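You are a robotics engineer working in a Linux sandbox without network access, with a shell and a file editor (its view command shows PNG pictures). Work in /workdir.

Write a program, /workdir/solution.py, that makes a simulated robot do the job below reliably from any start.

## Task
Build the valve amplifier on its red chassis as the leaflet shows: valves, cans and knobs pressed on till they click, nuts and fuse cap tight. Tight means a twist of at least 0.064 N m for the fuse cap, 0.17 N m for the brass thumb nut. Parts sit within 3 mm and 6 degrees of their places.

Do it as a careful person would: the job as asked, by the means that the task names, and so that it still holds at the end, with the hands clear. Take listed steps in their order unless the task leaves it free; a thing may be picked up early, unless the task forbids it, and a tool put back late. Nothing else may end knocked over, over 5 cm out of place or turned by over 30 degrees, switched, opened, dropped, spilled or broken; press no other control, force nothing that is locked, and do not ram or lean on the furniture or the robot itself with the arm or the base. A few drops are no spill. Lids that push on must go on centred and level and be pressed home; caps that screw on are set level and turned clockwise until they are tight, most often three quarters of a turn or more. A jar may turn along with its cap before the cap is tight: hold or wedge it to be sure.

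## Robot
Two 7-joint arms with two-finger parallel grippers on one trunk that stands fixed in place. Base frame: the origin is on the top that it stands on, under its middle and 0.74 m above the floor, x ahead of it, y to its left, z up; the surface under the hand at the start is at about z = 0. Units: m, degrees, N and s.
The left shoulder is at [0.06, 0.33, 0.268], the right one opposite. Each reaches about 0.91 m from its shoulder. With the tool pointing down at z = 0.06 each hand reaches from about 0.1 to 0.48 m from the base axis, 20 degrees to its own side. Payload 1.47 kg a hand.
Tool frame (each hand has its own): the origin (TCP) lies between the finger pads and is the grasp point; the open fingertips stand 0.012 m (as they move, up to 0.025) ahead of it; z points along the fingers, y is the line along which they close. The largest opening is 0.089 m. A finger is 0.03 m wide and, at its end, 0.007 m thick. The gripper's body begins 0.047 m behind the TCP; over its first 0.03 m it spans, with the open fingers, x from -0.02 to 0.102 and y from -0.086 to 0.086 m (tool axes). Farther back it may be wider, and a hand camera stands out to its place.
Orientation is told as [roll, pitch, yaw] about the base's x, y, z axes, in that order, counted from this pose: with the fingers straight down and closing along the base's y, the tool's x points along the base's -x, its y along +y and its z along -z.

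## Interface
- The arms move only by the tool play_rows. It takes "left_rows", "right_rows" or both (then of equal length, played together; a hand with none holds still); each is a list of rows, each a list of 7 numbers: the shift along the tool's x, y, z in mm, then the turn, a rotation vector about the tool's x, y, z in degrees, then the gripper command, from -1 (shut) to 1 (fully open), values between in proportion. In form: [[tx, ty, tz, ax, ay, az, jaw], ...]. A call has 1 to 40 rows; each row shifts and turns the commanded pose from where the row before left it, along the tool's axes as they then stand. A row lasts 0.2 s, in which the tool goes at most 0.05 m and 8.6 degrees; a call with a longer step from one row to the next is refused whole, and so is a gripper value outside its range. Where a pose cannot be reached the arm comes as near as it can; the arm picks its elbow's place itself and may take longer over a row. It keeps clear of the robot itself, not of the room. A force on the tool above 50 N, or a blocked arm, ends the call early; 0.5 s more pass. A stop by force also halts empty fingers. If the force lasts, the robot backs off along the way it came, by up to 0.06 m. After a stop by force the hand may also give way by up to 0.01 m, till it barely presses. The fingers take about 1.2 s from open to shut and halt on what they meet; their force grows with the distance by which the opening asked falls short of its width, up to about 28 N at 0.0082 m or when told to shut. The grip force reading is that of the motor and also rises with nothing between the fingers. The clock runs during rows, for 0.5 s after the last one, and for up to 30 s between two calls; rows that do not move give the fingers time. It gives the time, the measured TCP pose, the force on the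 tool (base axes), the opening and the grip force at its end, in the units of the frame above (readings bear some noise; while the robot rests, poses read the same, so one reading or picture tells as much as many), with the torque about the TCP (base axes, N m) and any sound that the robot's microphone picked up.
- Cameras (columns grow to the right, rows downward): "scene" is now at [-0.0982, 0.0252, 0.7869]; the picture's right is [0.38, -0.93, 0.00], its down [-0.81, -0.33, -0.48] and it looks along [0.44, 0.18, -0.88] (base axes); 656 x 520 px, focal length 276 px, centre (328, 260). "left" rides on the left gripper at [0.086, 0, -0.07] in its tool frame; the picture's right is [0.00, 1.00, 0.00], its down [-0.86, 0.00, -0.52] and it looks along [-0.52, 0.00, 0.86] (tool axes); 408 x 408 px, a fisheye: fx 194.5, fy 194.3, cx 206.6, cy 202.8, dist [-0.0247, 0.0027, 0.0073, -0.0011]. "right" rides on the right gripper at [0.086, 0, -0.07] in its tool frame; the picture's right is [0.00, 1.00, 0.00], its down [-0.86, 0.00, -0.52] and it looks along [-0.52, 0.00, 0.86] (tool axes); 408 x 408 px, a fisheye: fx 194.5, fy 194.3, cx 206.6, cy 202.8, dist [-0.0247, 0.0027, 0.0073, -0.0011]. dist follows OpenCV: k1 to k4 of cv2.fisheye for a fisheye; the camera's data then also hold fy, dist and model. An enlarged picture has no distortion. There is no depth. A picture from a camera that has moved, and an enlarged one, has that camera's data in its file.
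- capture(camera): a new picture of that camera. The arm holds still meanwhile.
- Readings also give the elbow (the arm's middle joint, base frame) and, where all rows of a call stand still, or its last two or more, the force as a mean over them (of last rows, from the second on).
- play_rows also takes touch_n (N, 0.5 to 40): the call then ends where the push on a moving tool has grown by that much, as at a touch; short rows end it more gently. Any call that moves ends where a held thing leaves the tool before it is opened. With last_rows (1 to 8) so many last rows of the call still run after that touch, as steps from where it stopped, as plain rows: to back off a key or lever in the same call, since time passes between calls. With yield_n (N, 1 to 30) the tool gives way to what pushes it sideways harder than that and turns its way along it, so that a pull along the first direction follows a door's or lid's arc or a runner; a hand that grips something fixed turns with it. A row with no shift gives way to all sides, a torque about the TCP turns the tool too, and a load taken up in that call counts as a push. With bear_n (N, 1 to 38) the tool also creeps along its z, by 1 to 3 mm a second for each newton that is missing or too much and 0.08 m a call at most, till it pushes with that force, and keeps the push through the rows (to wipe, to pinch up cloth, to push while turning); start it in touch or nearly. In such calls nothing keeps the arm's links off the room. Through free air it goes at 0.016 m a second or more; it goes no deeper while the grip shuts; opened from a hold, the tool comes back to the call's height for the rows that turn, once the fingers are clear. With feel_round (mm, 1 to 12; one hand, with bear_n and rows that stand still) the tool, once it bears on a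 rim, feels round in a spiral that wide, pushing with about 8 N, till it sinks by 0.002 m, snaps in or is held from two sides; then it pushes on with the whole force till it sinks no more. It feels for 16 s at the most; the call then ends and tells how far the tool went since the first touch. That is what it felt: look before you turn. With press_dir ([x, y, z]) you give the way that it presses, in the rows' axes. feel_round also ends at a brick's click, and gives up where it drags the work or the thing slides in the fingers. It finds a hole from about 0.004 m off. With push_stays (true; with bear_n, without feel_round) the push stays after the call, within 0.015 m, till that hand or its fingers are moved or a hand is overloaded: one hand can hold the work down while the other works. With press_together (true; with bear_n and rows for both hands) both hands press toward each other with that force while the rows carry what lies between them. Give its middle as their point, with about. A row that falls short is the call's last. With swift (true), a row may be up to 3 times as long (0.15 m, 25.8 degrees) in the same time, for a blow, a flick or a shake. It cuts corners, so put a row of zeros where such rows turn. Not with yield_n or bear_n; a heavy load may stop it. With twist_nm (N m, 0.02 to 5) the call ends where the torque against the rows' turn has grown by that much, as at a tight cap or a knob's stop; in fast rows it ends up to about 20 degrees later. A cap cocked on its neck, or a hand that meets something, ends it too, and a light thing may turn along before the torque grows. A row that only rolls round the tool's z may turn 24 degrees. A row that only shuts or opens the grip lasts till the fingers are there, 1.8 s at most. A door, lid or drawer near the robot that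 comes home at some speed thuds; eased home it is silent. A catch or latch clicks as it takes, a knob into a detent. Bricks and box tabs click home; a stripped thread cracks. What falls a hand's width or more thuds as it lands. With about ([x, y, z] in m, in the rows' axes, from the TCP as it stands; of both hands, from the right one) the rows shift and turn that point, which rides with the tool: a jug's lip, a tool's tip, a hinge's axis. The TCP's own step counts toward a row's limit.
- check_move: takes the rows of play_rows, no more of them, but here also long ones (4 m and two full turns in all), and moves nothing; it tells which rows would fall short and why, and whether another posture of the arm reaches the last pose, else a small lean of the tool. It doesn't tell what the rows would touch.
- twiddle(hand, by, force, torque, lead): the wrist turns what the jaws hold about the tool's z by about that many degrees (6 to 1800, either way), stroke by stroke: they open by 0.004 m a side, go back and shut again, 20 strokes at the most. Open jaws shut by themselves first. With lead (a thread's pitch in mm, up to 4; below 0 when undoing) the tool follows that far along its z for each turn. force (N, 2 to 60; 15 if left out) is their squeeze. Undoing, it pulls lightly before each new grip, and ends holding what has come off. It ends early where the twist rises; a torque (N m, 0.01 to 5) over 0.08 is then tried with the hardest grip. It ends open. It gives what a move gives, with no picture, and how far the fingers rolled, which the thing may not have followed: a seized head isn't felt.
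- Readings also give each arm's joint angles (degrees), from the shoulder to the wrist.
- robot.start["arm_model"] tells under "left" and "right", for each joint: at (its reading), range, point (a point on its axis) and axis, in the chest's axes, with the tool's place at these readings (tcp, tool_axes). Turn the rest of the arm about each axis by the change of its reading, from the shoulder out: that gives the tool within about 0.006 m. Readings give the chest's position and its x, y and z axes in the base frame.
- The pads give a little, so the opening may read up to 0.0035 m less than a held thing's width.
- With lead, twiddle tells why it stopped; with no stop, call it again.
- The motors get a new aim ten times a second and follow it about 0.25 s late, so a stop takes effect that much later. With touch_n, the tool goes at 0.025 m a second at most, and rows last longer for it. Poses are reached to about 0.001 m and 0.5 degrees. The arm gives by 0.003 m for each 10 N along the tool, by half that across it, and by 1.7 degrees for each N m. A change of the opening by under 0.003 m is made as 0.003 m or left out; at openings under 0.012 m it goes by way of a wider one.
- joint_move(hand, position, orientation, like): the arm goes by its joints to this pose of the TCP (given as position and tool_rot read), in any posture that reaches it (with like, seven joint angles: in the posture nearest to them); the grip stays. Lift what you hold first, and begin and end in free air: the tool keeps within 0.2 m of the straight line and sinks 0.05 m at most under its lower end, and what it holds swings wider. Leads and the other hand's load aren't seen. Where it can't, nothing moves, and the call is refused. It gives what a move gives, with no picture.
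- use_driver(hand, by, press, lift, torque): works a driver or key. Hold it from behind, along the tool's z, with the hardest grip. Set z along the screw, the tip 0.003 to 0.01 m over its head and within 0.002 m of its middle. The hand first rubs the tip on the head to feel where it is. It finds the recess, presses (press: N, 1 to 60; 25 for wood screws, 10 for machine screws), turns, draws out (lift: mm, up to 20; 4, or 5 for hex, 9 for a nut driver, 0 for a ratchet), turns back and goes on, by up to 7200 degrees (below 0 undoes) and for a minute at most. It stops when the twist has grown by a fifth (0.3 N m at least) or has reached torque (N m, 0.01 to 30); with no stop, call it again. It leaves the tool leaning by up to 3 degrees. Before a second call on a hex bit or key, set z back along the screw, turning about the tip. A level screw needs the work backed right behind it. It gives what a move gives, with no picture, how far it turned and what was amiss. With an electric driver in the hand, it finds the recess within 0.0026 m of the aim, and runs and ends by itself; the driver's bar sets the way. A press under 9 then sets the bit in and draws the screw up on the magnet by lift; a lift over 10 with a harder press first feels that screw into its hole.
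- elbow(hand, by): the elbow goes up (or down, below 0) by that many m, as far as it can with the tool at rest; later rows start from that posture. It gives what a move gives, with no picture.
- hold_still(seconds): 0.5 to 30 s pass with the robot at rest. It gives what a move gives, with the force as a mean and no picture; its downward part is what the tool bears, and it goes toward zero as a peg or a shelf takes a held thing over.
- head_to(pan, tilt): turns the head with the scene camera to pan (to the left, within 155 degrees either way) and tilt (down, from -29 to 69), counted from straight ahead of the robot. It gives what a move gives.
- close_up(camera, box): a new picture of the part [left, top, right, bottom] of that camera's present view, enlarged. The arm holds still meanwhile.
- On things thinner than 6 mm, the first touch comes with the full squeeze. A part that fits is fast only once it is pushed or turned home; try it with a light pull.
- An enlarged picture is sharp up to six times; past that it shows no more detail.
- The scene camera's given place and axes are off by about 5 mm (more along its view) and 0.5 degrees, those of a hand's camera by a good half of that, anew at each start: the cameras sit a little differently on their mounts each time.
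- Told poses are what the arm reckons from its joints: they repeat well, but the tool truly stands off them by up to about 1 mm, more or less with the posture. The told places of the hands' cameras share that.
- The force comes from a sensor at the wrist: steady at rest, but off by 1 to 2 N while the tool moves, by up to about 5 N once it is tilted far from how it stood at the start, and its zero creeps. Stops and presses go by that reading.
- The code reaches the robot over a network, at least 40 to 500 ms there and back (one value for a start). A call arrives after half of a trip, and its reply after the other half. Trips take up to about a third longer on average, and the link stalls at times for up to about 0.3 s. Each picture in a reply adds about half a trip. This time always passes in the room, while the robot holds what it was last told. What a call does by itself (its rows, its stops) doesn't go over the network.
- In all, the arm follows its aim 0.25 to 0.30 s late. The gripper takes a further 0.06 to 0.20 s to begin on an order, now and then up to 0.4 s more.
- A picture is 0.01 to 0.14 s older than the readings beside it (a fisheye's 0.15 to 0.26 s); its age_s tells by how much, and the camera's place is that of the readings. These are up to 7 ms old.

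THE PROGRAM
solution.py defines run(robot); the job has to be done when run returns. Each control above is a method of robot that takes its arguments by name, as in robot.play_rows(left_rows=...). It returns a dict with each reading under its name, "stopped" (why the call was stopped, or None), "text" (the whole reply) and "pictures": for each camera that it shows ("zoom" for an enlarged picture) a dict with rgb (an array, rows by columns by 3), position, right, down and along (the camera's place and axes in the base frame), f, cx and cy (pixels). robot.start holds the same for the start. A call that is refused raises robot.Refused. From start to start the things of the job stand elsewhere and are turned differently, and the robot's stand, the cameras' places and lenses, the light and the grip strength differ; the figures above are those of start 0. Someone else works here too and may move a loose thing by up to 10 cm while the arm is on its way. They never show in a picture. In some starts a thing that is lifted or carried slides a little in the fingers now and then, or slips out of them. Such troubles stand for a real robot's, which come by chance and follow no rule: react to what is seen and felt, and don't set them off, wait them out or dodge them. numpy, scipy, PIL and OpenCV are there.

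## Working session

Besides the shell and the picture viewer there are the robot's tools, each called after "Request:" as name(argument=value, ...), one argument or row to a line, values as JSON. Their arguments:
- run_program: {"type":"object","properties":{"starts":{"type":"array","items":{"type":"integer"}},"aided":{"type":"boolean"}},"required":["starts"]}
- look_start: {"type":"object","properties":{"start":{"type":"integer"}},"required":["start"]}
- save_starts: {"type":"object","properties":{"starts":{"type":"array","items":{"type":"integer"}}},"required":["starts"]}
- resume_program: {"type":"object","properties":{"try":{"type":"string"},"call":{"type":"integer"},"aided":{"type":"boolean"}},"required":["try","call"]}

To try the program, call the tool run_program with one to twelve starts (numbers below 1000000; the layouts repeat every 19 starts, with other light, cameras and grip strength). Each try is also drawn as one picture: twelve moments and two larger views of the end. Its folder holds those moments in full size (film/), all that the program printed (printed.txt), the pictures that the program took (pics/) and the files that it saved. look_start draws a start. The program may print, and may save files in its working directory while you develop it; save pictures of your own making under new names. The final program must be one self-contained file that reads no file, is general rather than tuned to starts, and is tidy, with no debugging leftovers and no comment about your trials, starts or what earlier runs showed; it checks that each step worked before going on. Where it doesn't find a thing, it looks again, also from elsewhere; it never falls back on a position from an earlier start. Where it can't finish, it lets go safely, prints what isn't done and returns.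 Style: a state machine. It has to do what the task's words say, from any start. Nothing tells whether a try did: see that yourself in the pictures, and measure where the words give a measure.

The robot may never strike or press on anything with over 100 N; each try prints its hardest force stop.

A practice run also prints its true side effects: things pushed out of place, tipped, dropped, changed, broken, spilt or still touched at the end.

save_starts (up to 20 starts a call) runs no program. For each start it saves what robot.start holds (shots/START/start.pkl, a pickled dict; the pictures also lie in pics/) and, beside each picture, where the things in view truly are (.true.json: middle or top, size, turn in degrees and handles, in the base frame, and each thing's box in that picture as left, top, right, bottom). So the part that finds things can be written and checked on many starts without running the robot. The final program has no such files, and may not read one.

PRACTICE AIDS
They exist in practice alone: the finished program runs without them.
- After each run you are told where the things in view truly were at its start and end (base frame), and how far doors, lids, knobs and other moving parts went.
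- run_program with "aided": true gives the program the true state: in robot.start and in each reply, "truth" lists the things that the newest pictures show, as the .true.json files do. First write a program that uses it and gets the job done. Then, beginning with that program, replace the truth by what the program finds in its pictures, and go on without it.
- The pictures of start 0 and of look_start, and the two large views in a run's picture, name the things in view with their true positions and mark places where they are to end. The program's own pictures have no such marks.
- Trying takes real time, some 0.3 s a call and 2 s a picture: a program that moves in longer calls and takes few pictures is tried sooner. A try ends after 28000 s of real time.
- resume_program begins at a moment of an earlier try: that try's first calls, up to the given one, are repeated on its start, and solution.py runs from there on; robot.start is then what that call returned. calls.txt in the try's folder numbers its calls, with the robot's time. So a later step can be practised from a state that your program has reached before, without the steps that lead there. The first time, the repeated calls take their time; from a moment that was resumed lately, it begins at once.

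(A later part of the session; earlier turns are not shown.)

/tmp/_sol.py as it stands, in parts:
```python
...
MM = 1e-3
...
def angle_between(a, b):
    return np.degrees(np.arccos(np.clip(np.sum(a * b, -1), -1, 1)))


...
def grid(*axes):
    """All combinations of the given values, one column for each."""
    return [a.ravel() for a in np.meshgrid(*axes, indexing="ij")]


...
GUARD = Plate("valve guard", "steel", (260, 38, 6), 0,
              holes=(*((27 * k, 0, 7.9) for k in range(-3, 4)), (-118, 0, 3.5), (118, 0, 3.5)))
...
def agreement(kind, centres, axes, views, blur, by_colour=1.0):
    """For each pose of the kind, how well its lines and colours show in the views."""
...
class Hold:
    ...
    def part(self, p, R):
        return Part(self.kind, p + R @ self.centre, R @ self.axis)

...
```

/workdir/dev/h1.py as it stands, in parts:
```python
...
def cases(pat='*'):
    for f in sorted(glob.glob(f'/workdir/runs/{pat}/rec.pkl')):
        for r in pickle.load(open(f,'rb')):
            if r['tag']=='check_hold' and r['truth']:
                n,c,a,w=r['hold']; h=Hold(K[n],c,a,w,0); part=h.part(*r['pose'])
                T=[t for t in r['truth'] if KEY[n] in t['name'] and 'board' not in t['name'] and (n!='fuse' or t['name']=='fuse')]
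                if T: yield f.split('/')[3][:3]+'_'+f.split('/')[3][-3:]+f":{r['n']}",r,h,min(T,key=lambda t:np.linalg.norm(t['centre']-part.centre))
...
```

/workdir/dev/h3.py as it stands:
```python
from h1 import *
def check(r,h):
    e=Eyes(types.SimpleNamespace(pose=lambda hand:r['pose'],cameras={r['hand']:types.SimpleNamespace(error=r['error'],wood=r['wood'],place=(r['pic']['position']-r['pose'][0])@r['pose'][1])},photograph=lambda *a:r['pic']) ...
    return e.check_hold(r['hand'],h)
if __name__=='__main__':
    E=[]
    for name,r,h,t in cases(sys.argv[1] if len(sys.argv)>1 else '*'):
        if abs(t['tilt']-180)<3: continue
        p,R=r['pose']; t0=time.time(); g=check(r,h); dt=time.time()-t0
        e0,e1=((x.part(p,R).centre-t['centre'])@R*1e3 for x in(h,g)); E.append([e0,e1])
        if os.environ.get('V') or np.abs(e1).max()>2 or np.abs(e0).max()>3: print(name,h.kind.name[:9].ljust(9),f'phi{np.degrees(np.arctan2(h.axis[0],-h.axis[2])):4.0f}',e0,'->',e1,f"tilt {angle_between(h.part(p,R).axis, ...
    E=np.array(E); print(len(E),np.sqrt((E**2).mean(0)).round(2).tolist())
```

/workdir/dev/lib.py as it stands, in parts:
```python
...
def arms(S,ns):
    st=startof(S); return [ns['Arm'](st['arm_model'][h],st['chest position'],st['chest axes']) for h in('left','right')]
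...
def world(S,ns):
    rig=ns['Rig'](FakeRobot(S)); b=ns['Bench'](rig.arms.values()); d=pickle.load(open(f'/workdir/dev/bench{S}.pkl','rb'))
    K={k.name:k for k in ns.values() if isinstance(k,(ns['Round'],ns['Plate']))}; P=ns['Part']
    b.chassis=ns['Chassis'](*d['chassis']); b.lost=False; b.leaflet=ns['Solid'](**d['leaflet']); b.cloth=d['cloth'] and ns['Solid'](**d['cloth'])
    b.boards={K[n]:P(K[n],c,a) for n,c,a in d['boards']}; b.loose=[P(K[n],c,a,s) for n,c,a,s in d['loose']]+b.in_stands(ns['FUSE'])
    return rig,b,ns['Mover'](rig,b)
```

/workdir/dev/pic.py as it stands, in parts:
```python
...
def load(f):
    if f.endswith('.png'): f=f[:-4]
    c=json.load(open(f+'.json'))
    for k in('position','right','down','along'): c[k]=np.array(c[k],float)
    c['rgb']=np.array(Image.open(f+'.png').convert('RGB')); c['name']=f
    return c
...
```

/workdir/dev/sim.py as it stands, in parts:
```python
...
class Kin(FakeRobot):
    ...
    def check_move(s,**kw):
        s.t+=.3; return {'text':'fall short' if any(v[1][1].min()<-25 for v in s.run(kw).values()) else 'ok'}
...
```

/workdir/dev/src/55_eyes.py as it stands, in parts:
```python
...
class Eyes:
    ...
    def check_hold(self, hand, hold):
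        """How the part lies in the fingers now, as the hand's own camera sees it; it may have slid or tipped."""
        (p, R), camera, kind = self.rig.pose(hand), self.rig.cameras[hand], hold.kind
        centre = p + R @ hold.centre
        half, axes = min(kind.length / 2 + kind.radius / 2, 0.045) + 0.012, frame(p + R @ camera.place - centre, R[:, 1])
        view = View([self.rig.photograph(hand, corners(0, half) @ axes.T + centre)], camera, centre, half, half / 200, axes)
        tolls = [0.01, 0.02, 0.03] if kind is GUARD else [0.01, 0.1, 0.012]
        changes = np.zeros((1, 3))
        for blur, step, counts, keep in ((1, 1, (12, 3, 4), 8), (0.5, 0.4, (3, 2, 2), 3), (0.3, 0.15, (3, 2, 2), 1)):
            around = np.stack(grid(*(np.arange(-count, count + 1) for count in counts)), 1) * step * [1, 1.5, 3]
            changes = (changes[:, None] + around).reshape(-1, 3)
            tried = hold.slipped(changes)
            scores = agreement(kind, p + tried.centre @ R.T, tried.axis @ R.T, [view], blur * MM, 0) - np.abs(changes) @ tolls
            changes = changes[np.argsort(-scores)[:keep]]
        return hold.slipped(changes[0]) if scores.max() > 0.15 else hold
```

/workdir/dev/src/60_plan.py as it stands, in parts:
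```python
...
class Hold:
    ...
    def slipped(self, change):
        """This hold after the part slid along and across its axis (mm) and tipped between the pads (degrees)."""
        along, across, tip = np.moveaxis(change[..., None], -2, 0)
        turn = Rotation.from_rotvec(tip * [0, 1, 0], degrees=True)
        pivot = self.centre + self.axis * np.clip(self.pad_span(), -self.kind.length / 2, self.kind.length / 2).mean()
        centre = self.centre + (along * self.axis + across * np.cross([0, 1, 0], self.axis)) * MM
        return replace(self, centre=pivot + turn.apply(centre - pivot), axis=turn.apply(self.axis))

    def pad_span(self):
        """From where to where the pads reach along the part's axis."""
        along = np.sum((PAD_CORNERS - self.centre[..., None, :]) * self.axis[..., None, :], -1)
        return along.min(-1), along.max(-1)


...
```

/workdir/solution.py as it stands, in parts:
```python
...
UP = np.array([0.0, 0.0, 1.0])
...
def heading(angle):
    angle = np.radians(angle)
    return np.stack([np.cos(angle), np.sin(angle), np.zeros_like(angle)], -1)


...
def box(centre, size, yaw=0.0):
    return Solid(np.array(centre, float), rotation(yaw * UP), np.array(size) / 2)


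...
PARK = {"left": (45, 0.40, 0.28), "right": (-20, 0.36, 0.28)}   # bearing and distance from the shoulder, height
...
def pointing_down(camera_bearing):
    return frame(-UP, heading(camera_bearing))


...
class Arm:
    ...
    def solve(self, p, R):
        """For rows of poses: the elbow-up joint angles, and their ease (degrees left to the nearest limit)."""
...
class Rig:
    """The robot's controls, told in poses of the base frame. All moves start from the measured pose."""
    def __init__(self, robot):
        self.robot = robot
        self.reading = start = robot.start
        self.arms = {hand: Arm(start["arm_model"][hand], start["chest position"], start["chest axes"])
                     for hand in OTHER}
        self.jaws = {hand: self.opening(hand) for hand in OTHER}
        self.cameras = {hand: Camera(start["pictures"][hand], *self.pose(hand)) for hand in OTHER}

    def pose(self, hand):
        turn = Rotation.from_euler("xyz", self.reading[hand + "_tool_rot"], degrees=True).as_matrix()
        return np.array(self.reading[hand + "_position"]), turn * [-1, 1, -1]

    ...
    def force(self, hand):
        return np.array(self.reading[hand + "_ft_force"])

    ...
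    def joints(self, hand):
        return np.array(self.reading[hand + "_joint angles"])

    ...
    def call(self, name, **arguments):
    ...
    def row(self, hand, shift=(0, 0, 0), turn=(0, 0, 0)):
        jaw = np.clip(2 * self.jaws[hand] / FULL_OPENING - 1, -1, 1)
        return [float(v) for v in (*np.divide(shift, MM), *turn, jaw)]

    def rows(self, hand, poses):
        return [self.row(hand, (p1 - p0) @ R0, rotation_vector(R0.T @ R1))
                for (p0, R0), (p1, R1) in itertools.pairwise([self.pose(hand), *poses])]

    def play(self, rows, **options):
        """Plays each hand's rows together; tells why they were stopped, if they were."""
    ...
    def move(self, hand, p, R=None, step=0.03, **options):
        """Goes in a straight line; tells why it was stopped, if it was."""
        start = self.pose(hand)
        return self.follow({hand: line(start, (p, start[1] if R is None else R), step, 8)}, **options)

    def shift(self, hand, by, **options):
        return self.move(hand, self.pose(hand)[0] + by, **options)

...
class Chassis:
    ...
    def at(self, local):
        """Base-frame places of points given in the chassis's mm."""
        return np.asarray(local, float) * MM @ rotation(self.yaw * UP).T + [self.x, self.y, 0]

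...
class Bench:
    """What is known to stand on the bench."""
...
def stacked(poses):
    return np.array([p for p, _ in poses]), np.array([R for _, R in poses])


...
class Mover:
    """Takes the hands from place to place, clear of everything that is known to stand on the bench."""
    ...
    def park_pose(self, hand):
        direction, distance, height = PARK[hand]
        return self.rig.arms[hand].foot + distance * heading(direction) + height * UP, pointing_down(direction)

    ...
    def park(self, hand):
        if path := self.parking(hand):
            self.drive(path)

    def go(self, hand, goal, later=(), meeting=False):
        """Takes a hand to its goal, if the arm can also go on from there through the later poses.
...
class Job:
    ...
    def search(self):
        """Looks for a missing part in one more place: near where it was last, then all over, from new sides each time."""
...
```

View /workdir/pics/m.png

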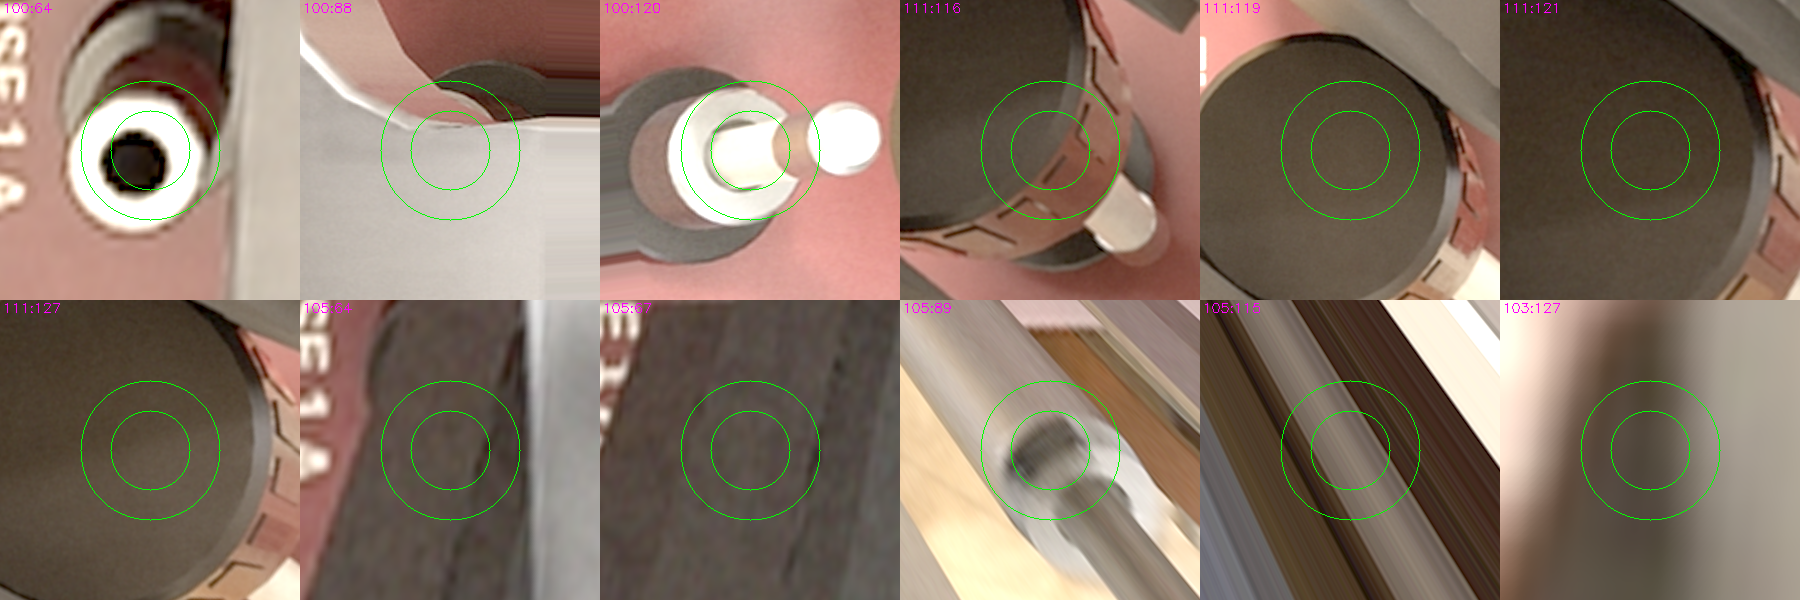

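```bash
cd /workdir/dev; cat > expA.py <<'E'
import re
np.set_printoptions(precision=1,suppress=True,linewidth=250)
def expA(robot):
    rig=Rig.__new__(Rig); rig.robot=robot; rig.jaws={'left':0,'right':.08}
    rig.reading=robot.hold_still(seconds=.5); h='left'; p0,R0=rig.pose(h); p0=p0+[.0023,.0011,0]
    def tr():
        t=[t for t in robot.close_up(camera=h,box=[150,200,260,310])['truth'] if t['name']=='fuse'][0]; return (np.array(t['centre'])*1e3).astype(int).tolist(),t['tilt']
    for k,(f,w) in enumerate([(3,3)]*6+[(2,3)]*3+[(4,4)]*5):
        d=heading(137.5*k)*(.0012,.002,.0026)[k%3]
        rig.move(h,p0+d,R0); rig.move(h,p0+d-.017*UP,R0,step=.004); t0=rig.reading['time']; a=rig.pose(h)[0]
        rig.play({h:[rig.row(h)]*3},bear_n=f,press_dir=[float(v) for v in -UP@R0],feel_round=w)
        print(f,w,d[:2]*1e3,f"{rig.reading['time']-t0:.0f}s",(rig.pose(h)[0]-p0)*1e3,rig.force(h),re.findall(r'touch: (\[.*?\])',rig.reading['text']),(rig.reading['stopped'] or '')[29:70],tr(),end=' ')
        rig.shift(h,.025*UP,step=.004); print(tr())
def expB(robot):
    rig=Rig(robot); b=Bench(rig.arms.values()); m=Mover(rig,b)
    t=[t for t in robot.start['truth'] if 'chassis' in t['name']][0]; b.chassis=c=Chassis(*t['centre'][:2],t['yaw']); b.lost=False; b.leaflet=box([.6,.19,.135],[.2,.45,.27])
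    site=c.at([90,-58,101]); print(site*1e3,c.yaw)
    for park in((45,.4,.28),(20,.36,.4),(0,.33,.4),(-10,.3,.4),(0,.45,.45),(75,.5,.28),(100,.5,.28),(120,.5,.3)):
        PARK['left']=park
        try: m.park('right'); m.park('left')
        except Setback as e: print(park,e); continue
        o=f'{park} q{rig.joints("left")[:4].round()}'
        for nm,base in(('over',c.yaw+90),('away',c.yaw-90)):
            A=np.arange(-30,31,10); s=(np.array([.2,.0,.2]),pointing_down(base-30))
            if not m.go('right',s): o+=' nogo'; continue
            poses=[(site+.06*UP,pointing_down(base-30))]+[(site,pointing_down(base+a)) for a in A]
            tx=robot.check_move(right_rows=rig.rows('right',poses))['text']; o+=f" | {nm} j7={rig.arms['right'].solve(*stacked(poses[4:5]))[0][0,6]:.0f} "+re.sub(r'right hand would fall short: |the arm would |; another.*| m and.*','',tx)
        print(o)
def run(robot): (expB if 'arm_model' in robot.start and robot.start.get('time',0)<1 else expA)(robot)
E
cat src/*.py expA.py > ../solution.py
```

```text
(no output)
```

Request:
resume_program(
  try="021_start111",
  call=84,
  aided=true,
)

```text
start 111: the program ran to its end; ended at 299 s after 85 calls; force stops 0; side effects: va fuse is still touched; picture: runs/022_start111/film.png
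truly, at the start (base frame, m): amplifier chassis middle [0.284, 0.204, 0.077], turned 176.0 degrees; fuse middle [0.23, 0.01, 0.025], turned -90.0 degrees; valve guard middle [0.375, -0.07, 0.02], turned -90.0 degrees; small valve middle [0.273, 0.563, 0.02], turned 10.0 degrees; screening can middle [0.251, 0.438, 0.023], turned 2.0 degrees; power valve middle [0.305, 0.01, 0.053], turned -90.0 degrees; small valve middle [0.145, 0.563, 0.011], turned -5.0 degrees; screening can middle [0.381, 0.478, 0.023], turned -84.0 degrees; power valve middle [0.302, 0.058, 0.024], turned 175.0 degrees; rectifier valve middle [0.334, -0.117, 0.024], turned 23.0 degrees; cream knob middle [0.352, 0.401, 0.019], turned 30.0 degrees; cream knob middle [0.141, 0.5, 0.01], turned 151.0 degrees; cream knob middle [0.309, 0.55, 0.019], turned -105.0 degrees; fuse cap middle [0.259, -0.106, 0.021], turned -69.0 degrees; brass thumb nut middle [0.304, -0.215, 0.011], turned -9.0 degrees; brass thumb nut middle [0.176, -0.17, 0.011], turned 98.0 degrees
truly, at the end (base frame, m): amplifier chassis middle [0.284, 0.204, 0.077], turned 176.0 degrees; fuse middle [0.198, 0.269, 0.086], turned 142.0 degrees; valve guard middle [0.285, 0.21, 0.138], turned 176.0 degrees; small valve middle [0.273, 0.563, 0.02], turned 10.0 degrees; screening can middle [0.251, 0.438, 0.023], turned 2.0 degrees; power valve middle [0.305, 0.01, 0.053], turned -90.0 degrees; small valve middle [0.145, 0.563, 0.011], turned -5.0 degrees; screening can middle [0.381, 0.478, 0.023], turned -84.0 degrees; power valve middle [0.302, 0.055, 0.025], turned -104.0 degrees; rectifier valve middle [0.329, -0.12, 0.024], turned 21.0 degrees; cream knob middle [0.352, 0.401, 0.019], turned 30.0 degrees; cream knob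 middle [0.141, 0.5, 0.01], turned 151.0 degrees; cream knob middle [0.309, 0.55, 0.019], turned -105.0 degrees; fuse cap middle [0.26, -0.111, 0.02], turned -73.0 degrees; brass thumb nut middle [0.304, -0.215, 0.011], turned -9.0 degrees; brass thumb nut middle [0.176, -0.17, 0.011], turned 98.0 degrees
3 3 [1.2 0. ] 6s [  0.6   0.8 -33.6] [0.2 0.6 0.6] ['[-0.001, 0.0006, -0.0141]']  it sank and bears again, or is held from ([199, 269, 61], 2) ([199, 269, 86], 2)
3 3 [-1.5  1.4] 6s [ -0.6   1.1 -33.8] [0.3 0.8 0.6] ['[0.001, -0.0012, -0.014]']  it sank and bears again, or is held from ([198, 269, 61], 0) ([198, 269, 86], 0)
3 3 [ 0.2 -2.6] 10s [  1.1   1.6 -33.9] [0.1 0.6 0.5] ['[0.0, 0.004, -0.0141]']  it sank and bears again, or is held from ([199, 270, 61], 3) ([200, 270, 86], 3)
3 3 [0.7 1. ] 6s [  0.7   1.3 -33.8] [0.  0.4 0.6] ['[-0.0009, -0.0003, -0.0141]']  it sank and bears again, or is held from ([199, 269, 61], 2) ([199, 269, 86], 2)
3 3 [-2.  -0.3] 7s [  0.    1.  -33.5] [0.2 0.7 0.2] ['[0.0024, 0.0015, -0.0139]']  it sank and bears again, or is held from ([199, 269, 61], 2) ([198, 270, 86], 2)
3 3 [ 2.2 -1.4] 9s [  1.4   1.2 -33.7] [0.1 0.5 0.5] ['[-0.001, 0.0022, -0.0141]']  it sank and bears again, or is held from ([199, 269, 61], 3) ([200, 269, 86], 3)
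2 3 [-0.3  1.2] 23s [  0.8   1.7 -33.4] [-3.4  3.2 -0.7] ['[0.0008, -0.0004, 0.0005]']  ([199, 269, 62], 4) ([202, 269, 89], 4)
2 3 [-0.9 -1.8] 9s [  0.4   1.6 -34. ] [0.4 0.9 0.8] ['[0.0008, 0.0032, -0.0141]']  it sank and bears again, or is held from ([199, 270, 61], 3) ([199, 270, 86], 3)
2 3 [2.4 0.9] 6s [  0.5   2.  -34.1] [0.4 0.5 0.2] ['[-0.0021, 0.0012, -0.0141]']  it sank and bears again, or is held from ([199, 270, 61], 3) ([199, 270, 86], 3)
4 4 [-1.1  0.5] 5s [ -0.2   1.5 -34.2] [0.4 1.  1.2] ['[0.0002, 0.0011, -0.0139]']  it sank and bears again, or is held from ([198, 270, 61], 2) ([198, 270, 87], 2)
4 4 [ 0.8 -1.8] 9s [  1.1   1.5 -34.3] [0.2 0.5 0.6] ['[-0.0003, 0.0036, -0.0144]']  it sank and bears again, or is held from ([199, 269, 61], 3) ([200, 270, 86], 3)
4 4 [0.8 2.5] 20s [ -2.2   1.8 -35. ] [ 0.8 -0.2  6.2] ['[-0.0032, -0.0004, -0.0005]']  ([198, 270, 61], 4) ([196, 270, 84], 4)
4 4 [-1.  -0.6] 5s [ -1.7  -0.4 -34.9] [0.2 1.1 1. ] ['[-0.0004, 0.0006, -0.014]']  it sank and bears again, or is held from ([198, 269, 61], 4) ([197, 268, 86], 4)
4 4 [ 2.  -0.4] 8s [ -0.5   0.5 -35.3] [-0.1  0.5  1.1] ['[-0.003, 0.0008, -0.0142]']  it sank and bears again, or is held from ([198, 269, 61], 2) ([198, 269, 86], 2)
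```

Request:
run_program(
  starts=[105,114],
  aided=true,
)

```text
start 105: the program ran to its end; ended at 78 s after 57 calls; force stops 0; side effects: none; picture: runs/023_start105/film.png
truly, at the start (base frame, m): amplifier chassis middle [0.29, 0.231, 0.077], turned -147.0 degrees; fuse middle [0.23, 0.01, 0.025], turned -90.0 degrees; valve guard middle [0.375, -0.07, 0.02], turned -90.0 degrees; small valve middle [0.338, 0.464, 0.02], turned 93.0 degrees; screening can middle [0.337, 0.552, 0.023], turned 47.0 degrees; power valve middle [0.305, 0.01, 0.053], turned -90.0 degrees; small valve middle [0.296, 0.461, 0.019], turned 30.0 degrees; screening can middle [0.363, 0.41, 0.023], turned -174.0 degrees; power valve middle [0.284, -0.094, 0.024], turned 51.0 degrees; rectifier valve middle [0.144, -0.038, 0.015], turned -62.0 degrees; cream knob middle [0.147, 0.535, 0.01], turned 135.0 degrees; cream knob middle [0.386, 0.466, 0.019], turned 139.0 degrees; cream knob middle [0.205, 0.571, 0.019], turned -149.0 degrees; fuse cap middle [0.347, -0.247, 0.011], turned 97.0 degrees; brass thumb nut middle [0.22, -0.2, 0.016], turned -179.0 degrees; brass thumb nut middle [0.28, -0.211, 0.011], turned -112.0 degrees
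truly, at the end (base frame, m): amplifier chassis middle [0.29, 0.231, 0.077], turned -147.0 degrees; fuse middle [0.23, 0.01, 0.025], turned -90.0 degrees; valve guard middle [0.375, -0.07, 0.02], turned -90.0 degrees; small valve middle [0.338, 0.464, 0.02], turned 93.0 degrees; screening can middle [0.337, 0.552, 0.023], turned 47.0 degrees; power valve middle [0.305, 0.01, 0.053], turned -90.0 degrees; small valve middle [0.296, 0.461, 0.019], turned 30.0 degrees; screening can middle [0.363, 0.41, 0.023], turned -174.0 degrees; power valve middle [0.284, -0.094, 0.024], turned 51.0 degrees; rectifier valve middle [0.144, -0.038, 0.015], turned -62.0 degrees; cream knob middle [0.147, 0.535, 0.01], turned 135.0 degrees; cream knob middle [0.386, 0.466, 0.019], turned 139.0 degrees; cream knob middle [0.205, 0.571, 0.019], turned -149.0 degrees; fuse cap middle [0.347, -0.247, 0.011], turned 97.0 degrees; brass thumb nut middle [0.22, -0.2, 0.016], turned -179.0 degrees; brass thumb nut middle [0.28, -0.211, 0.011], turned -112.0 degrees
[182.9 230.6 101. ] -147.0
(45, 0.4, 0.28) q[-32. -15. -12. 124.] | over j7=135 row 1, 2, 3, 4, 5, 6, 7, 8 (row 1: meet the other arm; short by 0.034 | away j7=-45 row 1, 2, 3, 4, 5, 6, 7, 8 (row 1: meet the other arm; short by 0.038
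(20, 0.36, 0.4) q[-20. -22.   0. 110.] | over j7=135 row 1, 2, 3, 4, 5, 6, 7, 8 (row 1: meet the other arm; short by 0.029 | away j7=-45 row 1, 2, 3, 4, 5, 6, 7, 8 (row 1: meet the other arm; short by 0.029
(0, 0.33, 0.4) q[-13. -27.   9. 114.] | over j7=135 row 1 (row 1: meet the other arm; short by 0.028 | away j7=-45 row 1, 2, 3, 5, 6, 7, 8 (row 1: meet the other arm; short by 0.028
(-10, 0.3, 0.4) q[ -8. -33.  12. 118.] | over j7=135 row 1 (row 1: meet the other arm; short by 0.025 | away j7=-45 row 1, 5, 6, 7, 8 (row 1: meet the other arm; short by 0.025
(0, 0.45, 0.45) the left hand did not get there: stopped in row 3 (left hand): the arm was blocked (hand on something outside); the commanded pose is now the measured one
(75, 0.5, 0.28) q[-44.   5. -32. 103.] | over j7=135 row 1, 2, 3, 4, 5, 6, 7, 8 (row 1: meet the other arm; short by 0.045 | away j7=-45 row 1, 2, 3, 4, 5, 6, 7, 8 (row 1: meet the other arm; short by 0.08
(100, 0.5, 0.28) q[-57.   6. -45. 103.] | over j7=135 row 1, 2, 3, 4, 5, 6, 7, 8 (row 1: meet the other arm; short by 0.047 | away j7=-45 row 1, 2, 3, 4, 5, 6, 7, 8 (row 1: meet the other arm; short by 0.091
(120, 0.5, 0.3) q[-68.   7. -55. 100.] | over j7=135 row 1, 2, 3, 4, 5, 6, 7, 8 (row 1: meet the other arm; short by 0.034 | away j7=-45 row 1, 2, 3, 4, 5, 6, 7, 8 (row 1: meet the other arm; short by 0.084

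start 114: the program ran to its end; ended at 79 s after 57 calls; force stops 0; side effects: none; picture: runs/023_start114/film.png
truly, at the start (base frame, m): amplifier chassis middle [0.291, 0.206, 0.077], turned -159.0 degrees; fuse middle [0.23, 0.01, 0.025], turned -90.0 degrees; valve guard middle [0.375, -0.07, 0.02], turned -90.0 degrees; small valve middle [0.444, 0.349, 0.011], turned 147.0 degrees; screening can middle [0.346, 0.51, 0.023], turned 131.0 degrees; power valve middle [0.305, 0.01, 0.053], turned -90.0 degrees; small valve middle [0.336, 0.412, 0.019], turned -166.0 degrees; screening can middle [0.181, 0.501, 0.021], turned 79.0 degrees; power valve middle [0.305, -0.07, 0.053], turned -90.0 degrees; rectifier valve middle [0.306, -0.185, 0.024], turned -13.0 degrees; cream knob middle [0.262, 0.649, 0.01], turned -92.0 degrees; cream knob middle [0.213, 0.371, 0.011], turned 170.0 degrees; cream knob middle [0.415, 0.51, 0.019], turned 90.0 degrees; fuse cap middle [0.255, -0.06, 0.021], turned 71.0 degrees; brass thumb nut middle [0.181, -0.152, 0.009], turned -4.0 degrees; brass thumb nut middle [0.198, -0.094, 0.016], turned 178.0 degrees
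truly, at the end (base frame, m): amplifier chassis middle [0.291, 0.206, 0.077], turned -159.0 degrees; fuse middle [0.23, 0.01, 0.025], turned -90.0 degrees; valve guard middle [0.375, -0.07, 0.02], turned -90.0 degrees; small valve middle [0.444, 0.349, 0.011], turned 147.0 degrees; screening can middle [0.346, 0.51, 0.023], turned 131.0 degrees; power valve middle [0.305, 0.01, 0.053], turned -90.0 degrees; small valve middle [0.336, 0.412, 0.019], turned -166.0 degrees; screening can middle [0.181, 0.501, 0.021], turned 79.0 degrees; power valve middle [0.305, -0.07, 0.053], turned -90.0 degrees; rectifier valve middle [0.306, -0.185, 0.024], turned -13.0 degrees; cream knob middle [0.262, 0.649, 0.01], turned -92.0 degrees; cream knob middle [0.213, 0.371, 0.011], turned 170.0 degrees; cream knob middle [0.415, 0.51, 0.019], turned 90.0 degrees; fuse cap middle [0.255, -0.06, 0.021], turned 71.0 degrees; brass thumb nut middle [0.181, -0.152, 0.009], turned -4.0 degrees; brass thumb nut middle [0.198, -0.094, 0.016], turned 178.0 degrees
[186.2 227.9 101. ] -159.0
(45, 0.4, 0.28) q[-18. -16. -24. 124.] | over j7=146 row 1, 2 (row 1: meet the other arm; short by 0.044 | away j7=-34 row 1, 2, 3, 4, 5, 6, 7, 8 (row 1: meet the other arm; short by 0.043
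(20, 0.36, 0.4) q[ -7. -22. -10. 110.] | over j7=146 row 1 (row 1: meet the other arm; short by 0.03 | away j7=-34 row 1, 6, 7, 8 (row 1: meet the other arm; short by 0.032
(0, 0.33, 0.4) q[  2. -27.  -1. 114.] | over j7=146 every row is in reach | away j7=-34 row 6, 7, 8 (row 6: meet the other arm; short by 0.0
(-10, 0.3, 0.4) q[  6. -32.   3. 118.] | over j7=146 every row is in reach | away j7=-34 row 6, 7, 8 (row 6: meet the other arm; short by 0.0
(0, 0.45, 0.45) the left hand did not get there: stopped in row 3 (left hand): the arm was blocked; the commanded pose is now the measured one
(75, 0.5, 0.28) q[-32.   6. -44. 104.] | over j7=146 row 1, 2, 3, 4, 5, 6, 7, 8 (row 1: meet the other arm; short by 0.041 | away j7=-34 row 1, 2, 3, 4, 5, 6, 7, 8 (row 1: meet the other arm; short by 0.039
(100, 0.5, 0.28) q[-47.   8. -56. 103.] | over j7=146 row 1, 2, 3, 4, 5, 6, 7, 8 (row 1: meet the other arm; short by 0.035 | away j7=-34 row 1, 2, 3, 4, 5, 6, 7, 8 (row 1: meet the other arm; short by 0.036
(120, 0.5, 0.3) q[-59.   8. -65. 100.] | over j7=146 row 1, 2, 3, 4, 5, 6, 7, 8 (row 1: meet the other arm; short by 0.035 | away j7=-34 row 1, 2, 3, 4, 5, 6, 7, 8 (row 1: meet the other arm; short by 0.028
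```

```bash
cd /workdir/dev
python - <<'E'
from lib import *
C={S:tuple(np.round(pickle.load(open(f'bench{S}.pkl','rb'))['chassis'],4).tolist()) for S in range(100,119)}
open('expC.py','w').write(f'CH={C}\n'+'''
import re
np.set_printoptions(precision=1,suppress=True,linewidth=250)
def run(robot):
    rig=Rig(robot); b=Bench(rig.arms.values()); m=Mover(rig,b)
    t=[t for t in robot.start['truth'] if 'chassis' in t['name']][0]; b.chassis=c=Chassis(*t['centre'][:2],t['yaw']); b.lost=False; b.leaflet=box([.6,.19,.135],[.2,.45,.27])
    PARK['left']=(45,.45,.28); m.park('right'); m.park('left'); q0=rig.arms['left'].solve(*stacked([m.park_pose('left')]))[0][0]; print(q0,rig.joints('left'))
    P,Rr=rig.reading['left_position'],rig.reading['left_tool_rot']
    for j1 in (0,30,60,90,120,None):
        q=q0.copy()
        if j1 is not None: q[2]=q[0]-j1; q[0]=j1
        t0=rig.reading['time']
        try: rig.call('joint_move',hand='left',position=P,orientation=Rr,like=q.tolist())
        except Setback as e: print(j1,e); continue
        print('J1',j1,rig.joints('left'),rig.reading['left_position'],f"{rig.reading['time']-t0:.1f}s")
        if j1 is None: break
        for nm,off in(('over',90),('away',-90)):
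            o=''
            m.go('right',(np.array([.22,.0,.2]),pointing_down(c.yaw+off)))
            for S in(105,114,103,111,113,118):
                k=Chassis(*CH[S]); site=k.at([90,-58,101]); base=k.yaw+off
                poses=[(site+z*UP,pointing_down(base)) for z in(.12,.09,.06,.03)]+[(site,pointing_down(base+a)) for a in(-20,0,20)]
                tx=robot.check_move(right_rows=rig.rows('right',poses))['text']; g=re.search(r'row ([\\d, ]+) \\(.*?(other arm|body|reach|limit).*?by ([\\d.]+)',tx)
                o+=f" {S}:"+(g[1].replace(', ','')+g[2][0]+g[3] if g else 'ok' if 'every' in tx else tx[:80])
            print('  ',nm,o)
''')
print({S:(round(float(np.hypot(*(np.array(c[:2])+np.array([[np.cos(np.radians(c[2])),-np.sin(np.radians(c[2]))],[np.sin(np.radians(c[2])),np.cos(np.radians(c[2]))]])@[.09,-.058]-[.06,.33]))),3),round(c[2])) for S,c in C.items()})
E
cat src/*.py expC.py > ../solution.py
```

```text
{100: (0.25, 270), 101: (0.221, 261), 102: (0.375, 5), 103: (0.183, 174), 104: (0.25, 270), 105: (0.158, 213), 106: (0.249, 270), 107: (0.251, 270), 108: (0.371, 16), 109: (0.25, 270), 110: (0.366, 23), 111: (0.151, 176), 112: (0.352, 353), 113: (0.15, 178), 114: (0.162, 201), 115: (0.266, 270), 116: (0.379, 357), 117: (0.25, 270), 118: (0.157, 176)}
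```

Request:
run_program(
  starts=[105],
  aided=true,
)

```text
start 105: the program ran to its end; ended at 57 s after 88 calls; force stops 0; side effects: none; picture: runs/024_start105/film.png
truly, at the start (base frame, m): amplifier chassis middle [0.29, 0.231, 0.077], turned -147.0 degrees; fuse middle [0.23, 0.01, 0.025], turned -90.0 degrees; valve guard middle [0.375, -0.07, 0.02], turned -90.0 degrees; small valve middle [0.338, 0.464, 0.02], turned 93.0 degrees; screening can middle [0.337, 0.552, 0.023], turned 47.0 degrees; power valve middle [0.305, 0.01, 0.053], turned -90.0 degrees; small valve middle [0.296, 0.461, 0.019], turned 30.0 degrees; screening can middle [0.363, 0.41, 0.023], turned -174.0 degrees; power valve middle [0.284, -0.094, 0.024], turned 51.0 degrees; rectifier valve middle [0.144, -0.038, 0.015], turned -62.0 degrees; cream knob middle [0.147, 0.535, 0.01], turned 135.0 degrees; cream knob middle [0.386, 0.466, 0.019], turned 139.0 degrees; cream knob middle [0.205, 0.571, 0.019], turned -149.0 degrees; fuse cap middle [0.347, -0.247, 0.011], turned 97.0 degrees; brass thumb nut middle [0.22, -0.2, 0.016], turned -179.0 degrees; brass thumb nut middle [0.28, -0.211, 0.011], turned -112.0 degrees
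truly, at the end (base frame, m): amplifier chassis middle [0.29, 0.231, 0.077], turned -147.0 degrees; fuse middle [0.23, 0.01, 0.025], turned -90.0 degrees; valve guard middle [0.375, -0.07, 0.02], turned -90.0 degrees; small valve middle [0.338, 0.464, 0.02], turned 93.0 degrees; screening can middle [0.337, 0.552, 0.023], turned 47.0 degrees; power valve middle [0.305, 0.01, 0.053], turned -90.0 degrees; small valve middle [0.296, 0.461, 0.019], turned 30.0 degrees; screening can middle [0.363, 0.41, 0.023], turned -174.0 degrees; power valve middle [0.284, -0.094, 0.024], turned 51.0 degrees; rectifier valve middle [0.144, -0.038, 0.015], turned -62.0 degrees; cream knob middle [0.147, 0.535, 0.01], turned 135.0 degrees; cream knob middle [0.386, 0.466, 0.019], turned 139.0 degrees; cream knob middle [0.205, 0.571, 0.019], turned -149.0 degrees; fuse cap middle [0.347, -0.247, 0.011], turned 97.0 degrees; brass thumb nut middle [0.22, -0.2, 0.016], turned -179.0 degrees; brass thumb nut middle [0.28, -0.211, 0.011], turned -112.0 degrees
[-45.   -5.3   0.  114.3  -0.   71.1   0. ] [-36.5  -5.4  -8.2 114.3  -1.   71.1   0.5]
J1 0 [ -1.1  -7.3 -41.6 114.4  -5.3  71.1   4.2] [0.3782, 0.6483, 0.2793] 1.6s
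   over  105:ok 114:ok 103:ok 111:1234567o0.02 113:234567o0.022 118:1234567o0.01
   away  105:234567o0.024 114:7o0.0 103:ok 111:1234567o0.02 113:234567o0.022 118:1234567o0.01
J1 30 [ 25.2 -13.7 -64.4 114.1 -13.   72.5  10.4] [0.3773, 0.648, 0.2792] 2.5s
   over  105:ok 114:ok 103:ok 111:56o0.024 113:1234567o0.014 118:ok
   away  105:1234567o0.003 114:7o0.0 103:ok 111:56o0.023 113:1234567o0.013 118:ok
J1 60 [  56.1   19.6 -110.   113.8   19.1   73.9  -15.6] [0.3782, 0.6484, 0.28] 2.9s
   over  105:1234567o0.062 114:1234567o0.056 103:12o0.039 111:1234567o0.087 113:1234567o0.122 118:1234567o0.083
   away  105:1234567o0.059 114:1234567o0.055 103:1o0.032 111:1234567o0.086 113:1234567o0.119 118:1234567o0.082
J1 90 [  81.1    9.  -129.3  114.5    7.2   71.2   -6.1] [0.3776, 0.6483, 0.2795] 2.5s
   over  105:ok 114:ok 103:ok 111:1234567o0.004 113:1234567o0.029 118:234567o0.025
   away  105:1234567o0.019 114:7o0.0 103:ok 111:1234567o0.004 113:1234567o0.028 118:234567o0.025
J1 120 [ 111.6    6.  -157.7  114.6    2.2   70.8   -2. ] [0.3772, 0.6486, 0.2796] 2.5s
   over  105:ok 114:ok 103:ok 111:234567o0.029 113:1234567o0.018 118:ok
   away  105:1234567o0.012 114:7b0.0 103:ok 111:1234567o0.003 113:1234567o0.02 118:ok
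J1 None [-45.9  -5.2   0.8 114.2   0.1  71.2  -0.4] [0.3776, 0.6485, 0.2795] 4.9s
```

```bash
cd /workdir/dev; cat h1.py | head -30; cd src; python - <<'E'
def sub(f,a,b,n=1):
    s=open(f).read(); assert s.count(a)==1,(f,a,s.count(a)); open(f,'w').write(s.replace(a,b))
sub('60_plan.py','''        """This hold after the part slid along and across its axis (mm) and tipped between the pads (degrees)."""
        along, across, tip = np.moveaxis(change[..., None], -2, 0)
''','''        """This hold after the part slid along the tool's z and x (mm) and tipped between the pads (degrees)."""
        along, across, tip = np.moveaxis(change[..., None], -2, 0)
''')
sub('60_plan.py','''(along * self.axis + across * np.cross([0, 1, 0], self.axis)) * MM''','''(along * UP + across * [1, 0, 0]) * MM''')
s=open('55_eyes.py').read(); i=s.index('        tolls = [0.01, 0.02, 0.03]')
open('55_eyes.py','w').write(s[:i]+'''        changes = np.zeros((1, 3))
        for blur, step, counts, keep in ((1, 1, (8, 6, 3), 8), (0.5, 0.4, (2, 2, 2), 3), (0.3, 0.15, (2, 2, 2), 1)):
            around = np.stack(grid(*(np.arange(-count, count + 1) for count in counts)), 1) * step * [1.4, 1.4, 4]
            changes = (changes[:, None] + around).reshape(-1, 3)
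            tried = hold.slipped(changes)
            scores = agreement(kind, p + tried.centre @ R.T, tried.axis @ R.T, [view], blur * MM, 0) - hold.toll(changes)
            changes = changes[np.argsort(-scores)[:keep]]
        return hold.slipped(changes[0]) if scores.max() > 0.15 else hold
''')
sub('60_plan.py','''    def pad_span(self):''','''    def toll(self, change):
        """How much better a change must fit a picture to be believed. One picture tells little of depth and tilt,
        and a part slides most readily along the fingers or along itself."""
        z, x, tip = change.T
        askew = np.minimum(np.abs(x), np.abs(x * self.axis[2] - z * self.axis[0]) + 0.2 * np.abs(x))
        return 0.01 * np.hypot(x, z) + 0.08 * askew + TT * np.abs(tip)

    def pad_span(self):''')
E
cd ..; for t in 0.012 0.02 0.03; do echo "TT $t"; sed "s/^if __name__=='__main__':/import h1; h1.TT=$t\nif 1:/" h3.py > /tmp/h3.py; sed -i "s/print(name,h.kind/print(name[4:].replace('start',''),h.kind/; s/np.abs(e0).max()>3:/np.abs(e0).max()>3 or angle_between(g.axis,h.axis)>2.5 or abs(angle_between(h.part(p,R).axis,UP)-t['tilt'])>4 and h.kind is not GUARD:/" /tmp/h3.py; PYTHONPATH=. python /tmp/h3.py; done
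```

```text
from lib import *
build(globals()); G=globals()
import types
np.set_printoptions(precision=1,suppress=True,linewidth=200)
K={k.name:k for k in G.values() if isinstance(k,(Round,Plate))}
KEY={'rectifier':'rectifier','power valve':'power','small valve':'small','screening can':'screening can','fuse cap':'fuse cap','knob':'knob','thumb nut':'nut','fuse':'fuse','valve guard':'guard'}
def cases(pat='*'):
    for f in sorted(glob.glob(f'/workdir/runs/{pat}/rec.pkl')):
        for r in pickle.load(open(f,'rb')):
            if r['tag']=='check_hold' and r['truth']:
                n,c,a,w=r['hold']; h=Hold(K[n],c,a,w,0); part=h.part(*r['pose'])
                T=[t for t in r['truth'] if KEY[n] in t['name'] and 'board' not in t['name'] and (n!='fuse' or t['name']=='fuse')]
                if T: yield f.split('/')[3][:3]+'_'+f.split('/')[3][-3:]+f":{r['n']}",r,h,min(T,key=lambda t:np.linalg.norm(t['centre']-part.centre))
def mkview(r,h,centre=None):
    p,R=r['pose']; part=h.part(p,R); eye=true_place(r['pic'],r['error'])[0]
    half=min(np.hypot(h.kind.length/2,h.kind.radius),.05)+.012
    return View([r['pic']],cam(r['error'],r['wood']),part.centre,half,half/200,frame(eye-part.centre,R[:,1]))
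def lines_only(kind,centres,axes,view,blur):
    own,(points,across,outline,faces,colours)=kind.showing(axes,unit(view.eye-centres))
    points,beside=(view.pixels(some@np.float32(np.swapaxes(own,1,2))+np.float32(centres[:,None])) for some in(points,points+MM*across))
    (u,v),(even,odd)=np.moveaxis(beside-points,-1,0),np.moveaxis(sampled(view.at_level(blur)[1],points),-1,0)
    w=sampled(view.seen,points)
    return (((even*(u*u-v*v)+odd*2*u*v)/(u*u+v*v+1e-6))*w).mean(1)/(w.mean(1)+.1)
def fit(h,pose,view,tol=0.0):
    p,R=pose; best=np.zeros((1,3))
    def ev(o,blur):
        c=h.centre+np.c_[o[:,0],0*o[:,0],o[:,1]]*MM; a=rotation(np.outer(o[:,2],[0,1,0]))@h.axis
        return lines_only(h.kind,p+c@R.T,a@R.T,view,blur)-tol*np.linalg.norm(o*[1,.6,.4],axis=1)
    for blur,step,n,keep in((1.0,1.5,8,8),(.5,.6,3,3),(.3,.25,3,1)):
        s=np.arange(-n,n+1)*step; o=(best[:,None]+np.stack(grid(s,s,2*s[n-min(n,5):n+min(n,5)+1]),1)).reshape(-1,3)
TT 0.012
TT 0.02
TT 0.03Traceback (most recent call last):
  File "/tmp/h3.py", line 1, in <module>
    from h1 import *
  File "/workdir/dev/h1.py", line 2, in <module>
    build(globals()); G=globals()
    ~~~~~^^^^^^^^^^^
  File "/workdir/dev/lib.py", line 6, in build
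    exec(compile(src,'/tmp/_sol.py','exec'),ns)
    ~~~~^^^^^^^^^^^^^^^^^^^^^^^^^^^^^^^^^^^^^^^
  File "/tmp/_sol.py", line 12, in <module>
    import cv2
ModuleNotFoundError: No module named 'cv2'
Traceback (most recent call last):
  File "/tmp/h3.py", line 1, in <module>
    from h1 import *
  File "/workdir/dev/h1.py", line 2, in <module>
    build(globals()); G=globals()
    ~~~~~^^^^^^^^^^^
  File "/workdir/dev/lib.py", line 6, in build
    exec(compile(src,'/tmp/_sol.py','exec'),ns)
    ~~~~^^^^^^^^^^^^^^^^^^^^^^^^^^^^^^^^^^^^^^^
  File "/tmp/_sol.py", line 12, in <module>
    import cv2
ModuleNotFoundError: No module named 'cv2'
Traceback (most recent call last):
  File "/tmp/h3.py", line 1, in <module>
    from h1 import *
  File "/workdir/dev/h1.py", line 2, in <module>
    build(globals()); G=globals()
    ~~~~~^^^^^^^^^^^
  File "/workdir/dev/lib.py", line 6, in build
    exec(compile(src,'/tmp/_sol.py','exec'),ns)
    ~~~~^^^^^^^^^^^^^^^^^^^^^^^^^^^^^^^^^^^^^^^
  File "/tmp/_sol.py", line 12, in <module>
    import cv2
ModuleNotFoundError: No module named 'cv2'
```

```bash
cd /workdir/dev; cat > h4.py <<'E'
from h3 import *
import h1
C=[c for c in cases(sys.argv[1]) if abs(c[3]['tilt']-180)>3]
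for tt in map(float,sys.argv[2:]):
    h1.TT=tt; E=[]; print('TT',tt)
    for name,r,h,t in C:
        p,R=r['pose']; g=check(r,h)
        e0,e1=((x.part(p,R).centre-t['centre'])@R*1e3 for x in(h,g)); E.append([e0,e1]); t0,t1=(angle_between(x.part(p,R).axis,UP) for x in(h,g))
        if np.abs(e1).max()>2 or np.abs(e0).max()>3 or h.kind is not GUARD and (abs(t1-t['tilt'])>3.5 or abs(t0-t['tilt'])>3.5): print(name,h.kind.name[:9].ljust(9),f'phi{np.degrees(np.arctan2(h.axis[0],-h.axis[2])):4.0f}',e0,'->',e1,f"tilt {t0:.0f}->{t1:.0f}/{t['tilt']}")
    E=np.array(E); print(len(E),np.sqrt((E**2).mean(0)).round(2).tolist())
E
python h4.py '*' .012 .025
```

```text
TT 0.012
018_100:75 rectifier phi  -0 [ 1.9 -0.2  1.7] -> [ 1.9 -0.2 -2.4] tilt 0->0/2
018_100:96 power val phi   0 [ 0.  -0.2  1. ] -> [-0.4 -0.2  2.5] tilt 0->2/1
018_100:169 small val phi -90 [-1.4 -0.6  1.7] -> [-1.4 -0.6  2.2] tilt 45->45/43
018_101:96 power val phi-120 [-1.5 -0.3 -0.9] -> [ 0.8 -0.3  3.4] tilt 70->78/73
018_101:108 power val phi   0 [ 0.8 -0.  -4.9] -> [ 0.8 -0.  -0.5] tilt 0->0/1
018_101:168 small val phi -90 [-0.3 -0.1 -1.3] -> [-0.2 -0.1  0. ] tilt 45->49/50
018_101:180 small val phi   0 [ 0.5  0.1 -1.2] -> [-0.1  0.1 -1.5] tilt 0->2/4
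018_114:95 power val phi 180 [0.6 0.2 3. ] -> [0.6 0.2 4.3] tilt 90->90/90
019_103:94 screening phi -90 [-1.9 -0.3  0.1] -> [-2.  -0.3  3.9] tilt 45->44/45
019_103:200 fuse      phi -15 [ 2.9  0.4 -0.3] -> [3.4 0.4 0.4] tilt 0->2/10
019_104:63 small val phi -90 [-0.5  0.4  0.5] -> [-2.   0.4  0.4] tilt 45->44/46
019_104:128 valve gua phi  90 [-1.5  0.2  3.3] -> [-0.7  0.2  4.2] tilt 90->93/1
019_104:204 fuse      phi  -0 [-1.   0.  -0.2] -> [-1.   0.  -0.2] tilt 0->0/10
019_104:214 fuse      phi  -0 [-1.   0.1  0.9] -> [-1.   0.1  0.9] tilt 0->0/14
019_104:246 fuse cap  phi   0 [-0.3  0.3  5.2] -> [0.  0.3 1.3] tilt 0->3/1
019_104:255 fuse cap  phi   0 [-1.  -0.1  4.8] -> [-0.2 -0.1  0.8] tilt 0->7/5
019_104:264 fuse cap  phi   0 [-1.5  0.4  4.3] -> [-0.1  0.4  1.4] tilt 0->8/5
020_105:89 fuse      phi -43 [-0.1  0.3  1. ] -> [-0.1  0.3 -7.9] tilt 1->1/2
020_105:115 fuse      phi -47 [2.4 0.5 0.4] -> [ 2.4  0.5 -1.3] tilt 2->3/7
020_105:138 fuse      phi -45 [ 5.9  0.5 -3.8] -> [  5.9   0.5 -16.5] tilt 0->0/25
021_100:64 valve gua phi  90 [-0.8 -0.  -5.2] -> [-1.  -0.   1.1] tilt 90->97/7
021_111:116 fuse cap  phi  30 [-0.8 -0.   1.7] -> [-2.1 -0.   1.1] tilt 0->10/1
021_111:119 fuse cap  phi  39 [-1.4  0.   1.4] -> [-1.4  0.   1.4] tilt 1->1/7
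021_111:121 fuse cap  phi  39 [-2.   0.4  1.2] -> [-2.   0.4  1.5] tilt 0->0/7
021_111:127 fuse cap  phi  39 [-1.5  0.2  1.4] -> [-1.5  0.2  1.6] tilt 0->0/7
81 [[1.16, 0.35, 1.63], [1.18, 0.35, 2.45]]
TT 0.025
018_100:75 rectifier phi  -0 [ 1.9 -0.2  1.7] -> [ 1.9 -0.2 -2.4] tilt 0->0/2
018_100:169 small val phi -90 [-1.4 -0.6  1.7] -> [-1.4 -0.6  2. ] tilt 45->45/43
018_101:96 power val phi-120 [-1.5 -0.3 -0.9] -> [ 0.8 -0.3  3.4] tilt 70->78/73
018_101:108 power val phi   0 [ 0.8 -0.  -4.9] -> [ 0.8 -0.  -0.5] tilt 0->0/1
018_101:168 small val phi -90 [-0.3 -0.1 -1.3] -> [-0.3 -0.1 -1.2] tilt 45->45/50
018_101:180 small val phi   0 [ 0.5  0.1 -1.2] -> [-0.1  0.1 -1.4] tilt 0->2/4
018_114:95 power val phi 180 [0.6 0.2 3. ] -> [0.6 0.2 4.3] tilt 90->90/90
019_103:94 screening phi -90 [-1.9 -0.3  0.1] -> [-2.  -0.3  4. ] tilt 45->44/45
019_103:200 fuse      phi -15 [ 2.9  0.4 -0.3] -> [3.1 0.4 0.3] tilt 0->0/10
019_104:128 valve gua phi  90 [-1.5  0.2  3.3] -> [-1.5  0.2  2.1] tilt 90->90/1
019_104:204 fuse      phi  -0 [-1.   0.  -0.2] -> [-1.   0.  -0.2] tilt 0->0/10
019_104:214 fuse      phi  -0 [-1.   0.1  0.9] -> [-1.   0.1  0.9] tilt 0->0/14
019_104:246 fuse cap  phi   0 [-0.3  0.3  5.2] -> [0.  0.3 1.3] tilt 0->3/1
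019_104:255 fuse cap  phi   0 [-1.  -0.1  4.8] -> [-0.3 -0.1  0.9] tilt 0->6/5
019_104:264 fuse cap  phi   0 [-1.5  0.4  4.3] -> [-1.6  0.4  2. ] tilt 0->1/5
020_105:89 fuse      phi -43 [-0.1  0.3  1. ] -> [-0.1  0.3 -8. ] tilt 1->1/2
020_105:115 fuse      phi -47 [2.4 0.5 0.4] -> [ 2.4  0.5 -1.3] tilt 2->3/7
020_105:138 fuse      phi -45 [ 5.9  0.5 -3.8] -> [  5.9   0.5 -16.5] tilt 0->0/25
021_100:64 valve gua phi  90 [-0.8 -0.  -5.2] -> [-1.  -0.   1.1] tilt 90->96/7
021_111:116 fuse cap  phi  30 [-0.8 -0.   1.7] -> [-0.8 -0.   2.7] tilt 0->0/1
021_111:119 fuse cap  phi  39 [-1.4  0.   1.4] -> [-1.4  0.   1.4] tilt 1->1/7
021_111:121 fuse cap  phi  39 [-2.   0.4  1.2] -> [-2.   0.4  1.5] tilt 0->0/7
021_111:127 fuse cap  phi  39 [-1.5  0.2  1.4] -> [-1.5  0.2  1.6] tilt 0->0/7
81 [[1.16, 0.35, 1.63], [1.16, 0.35, 2.43]]
```

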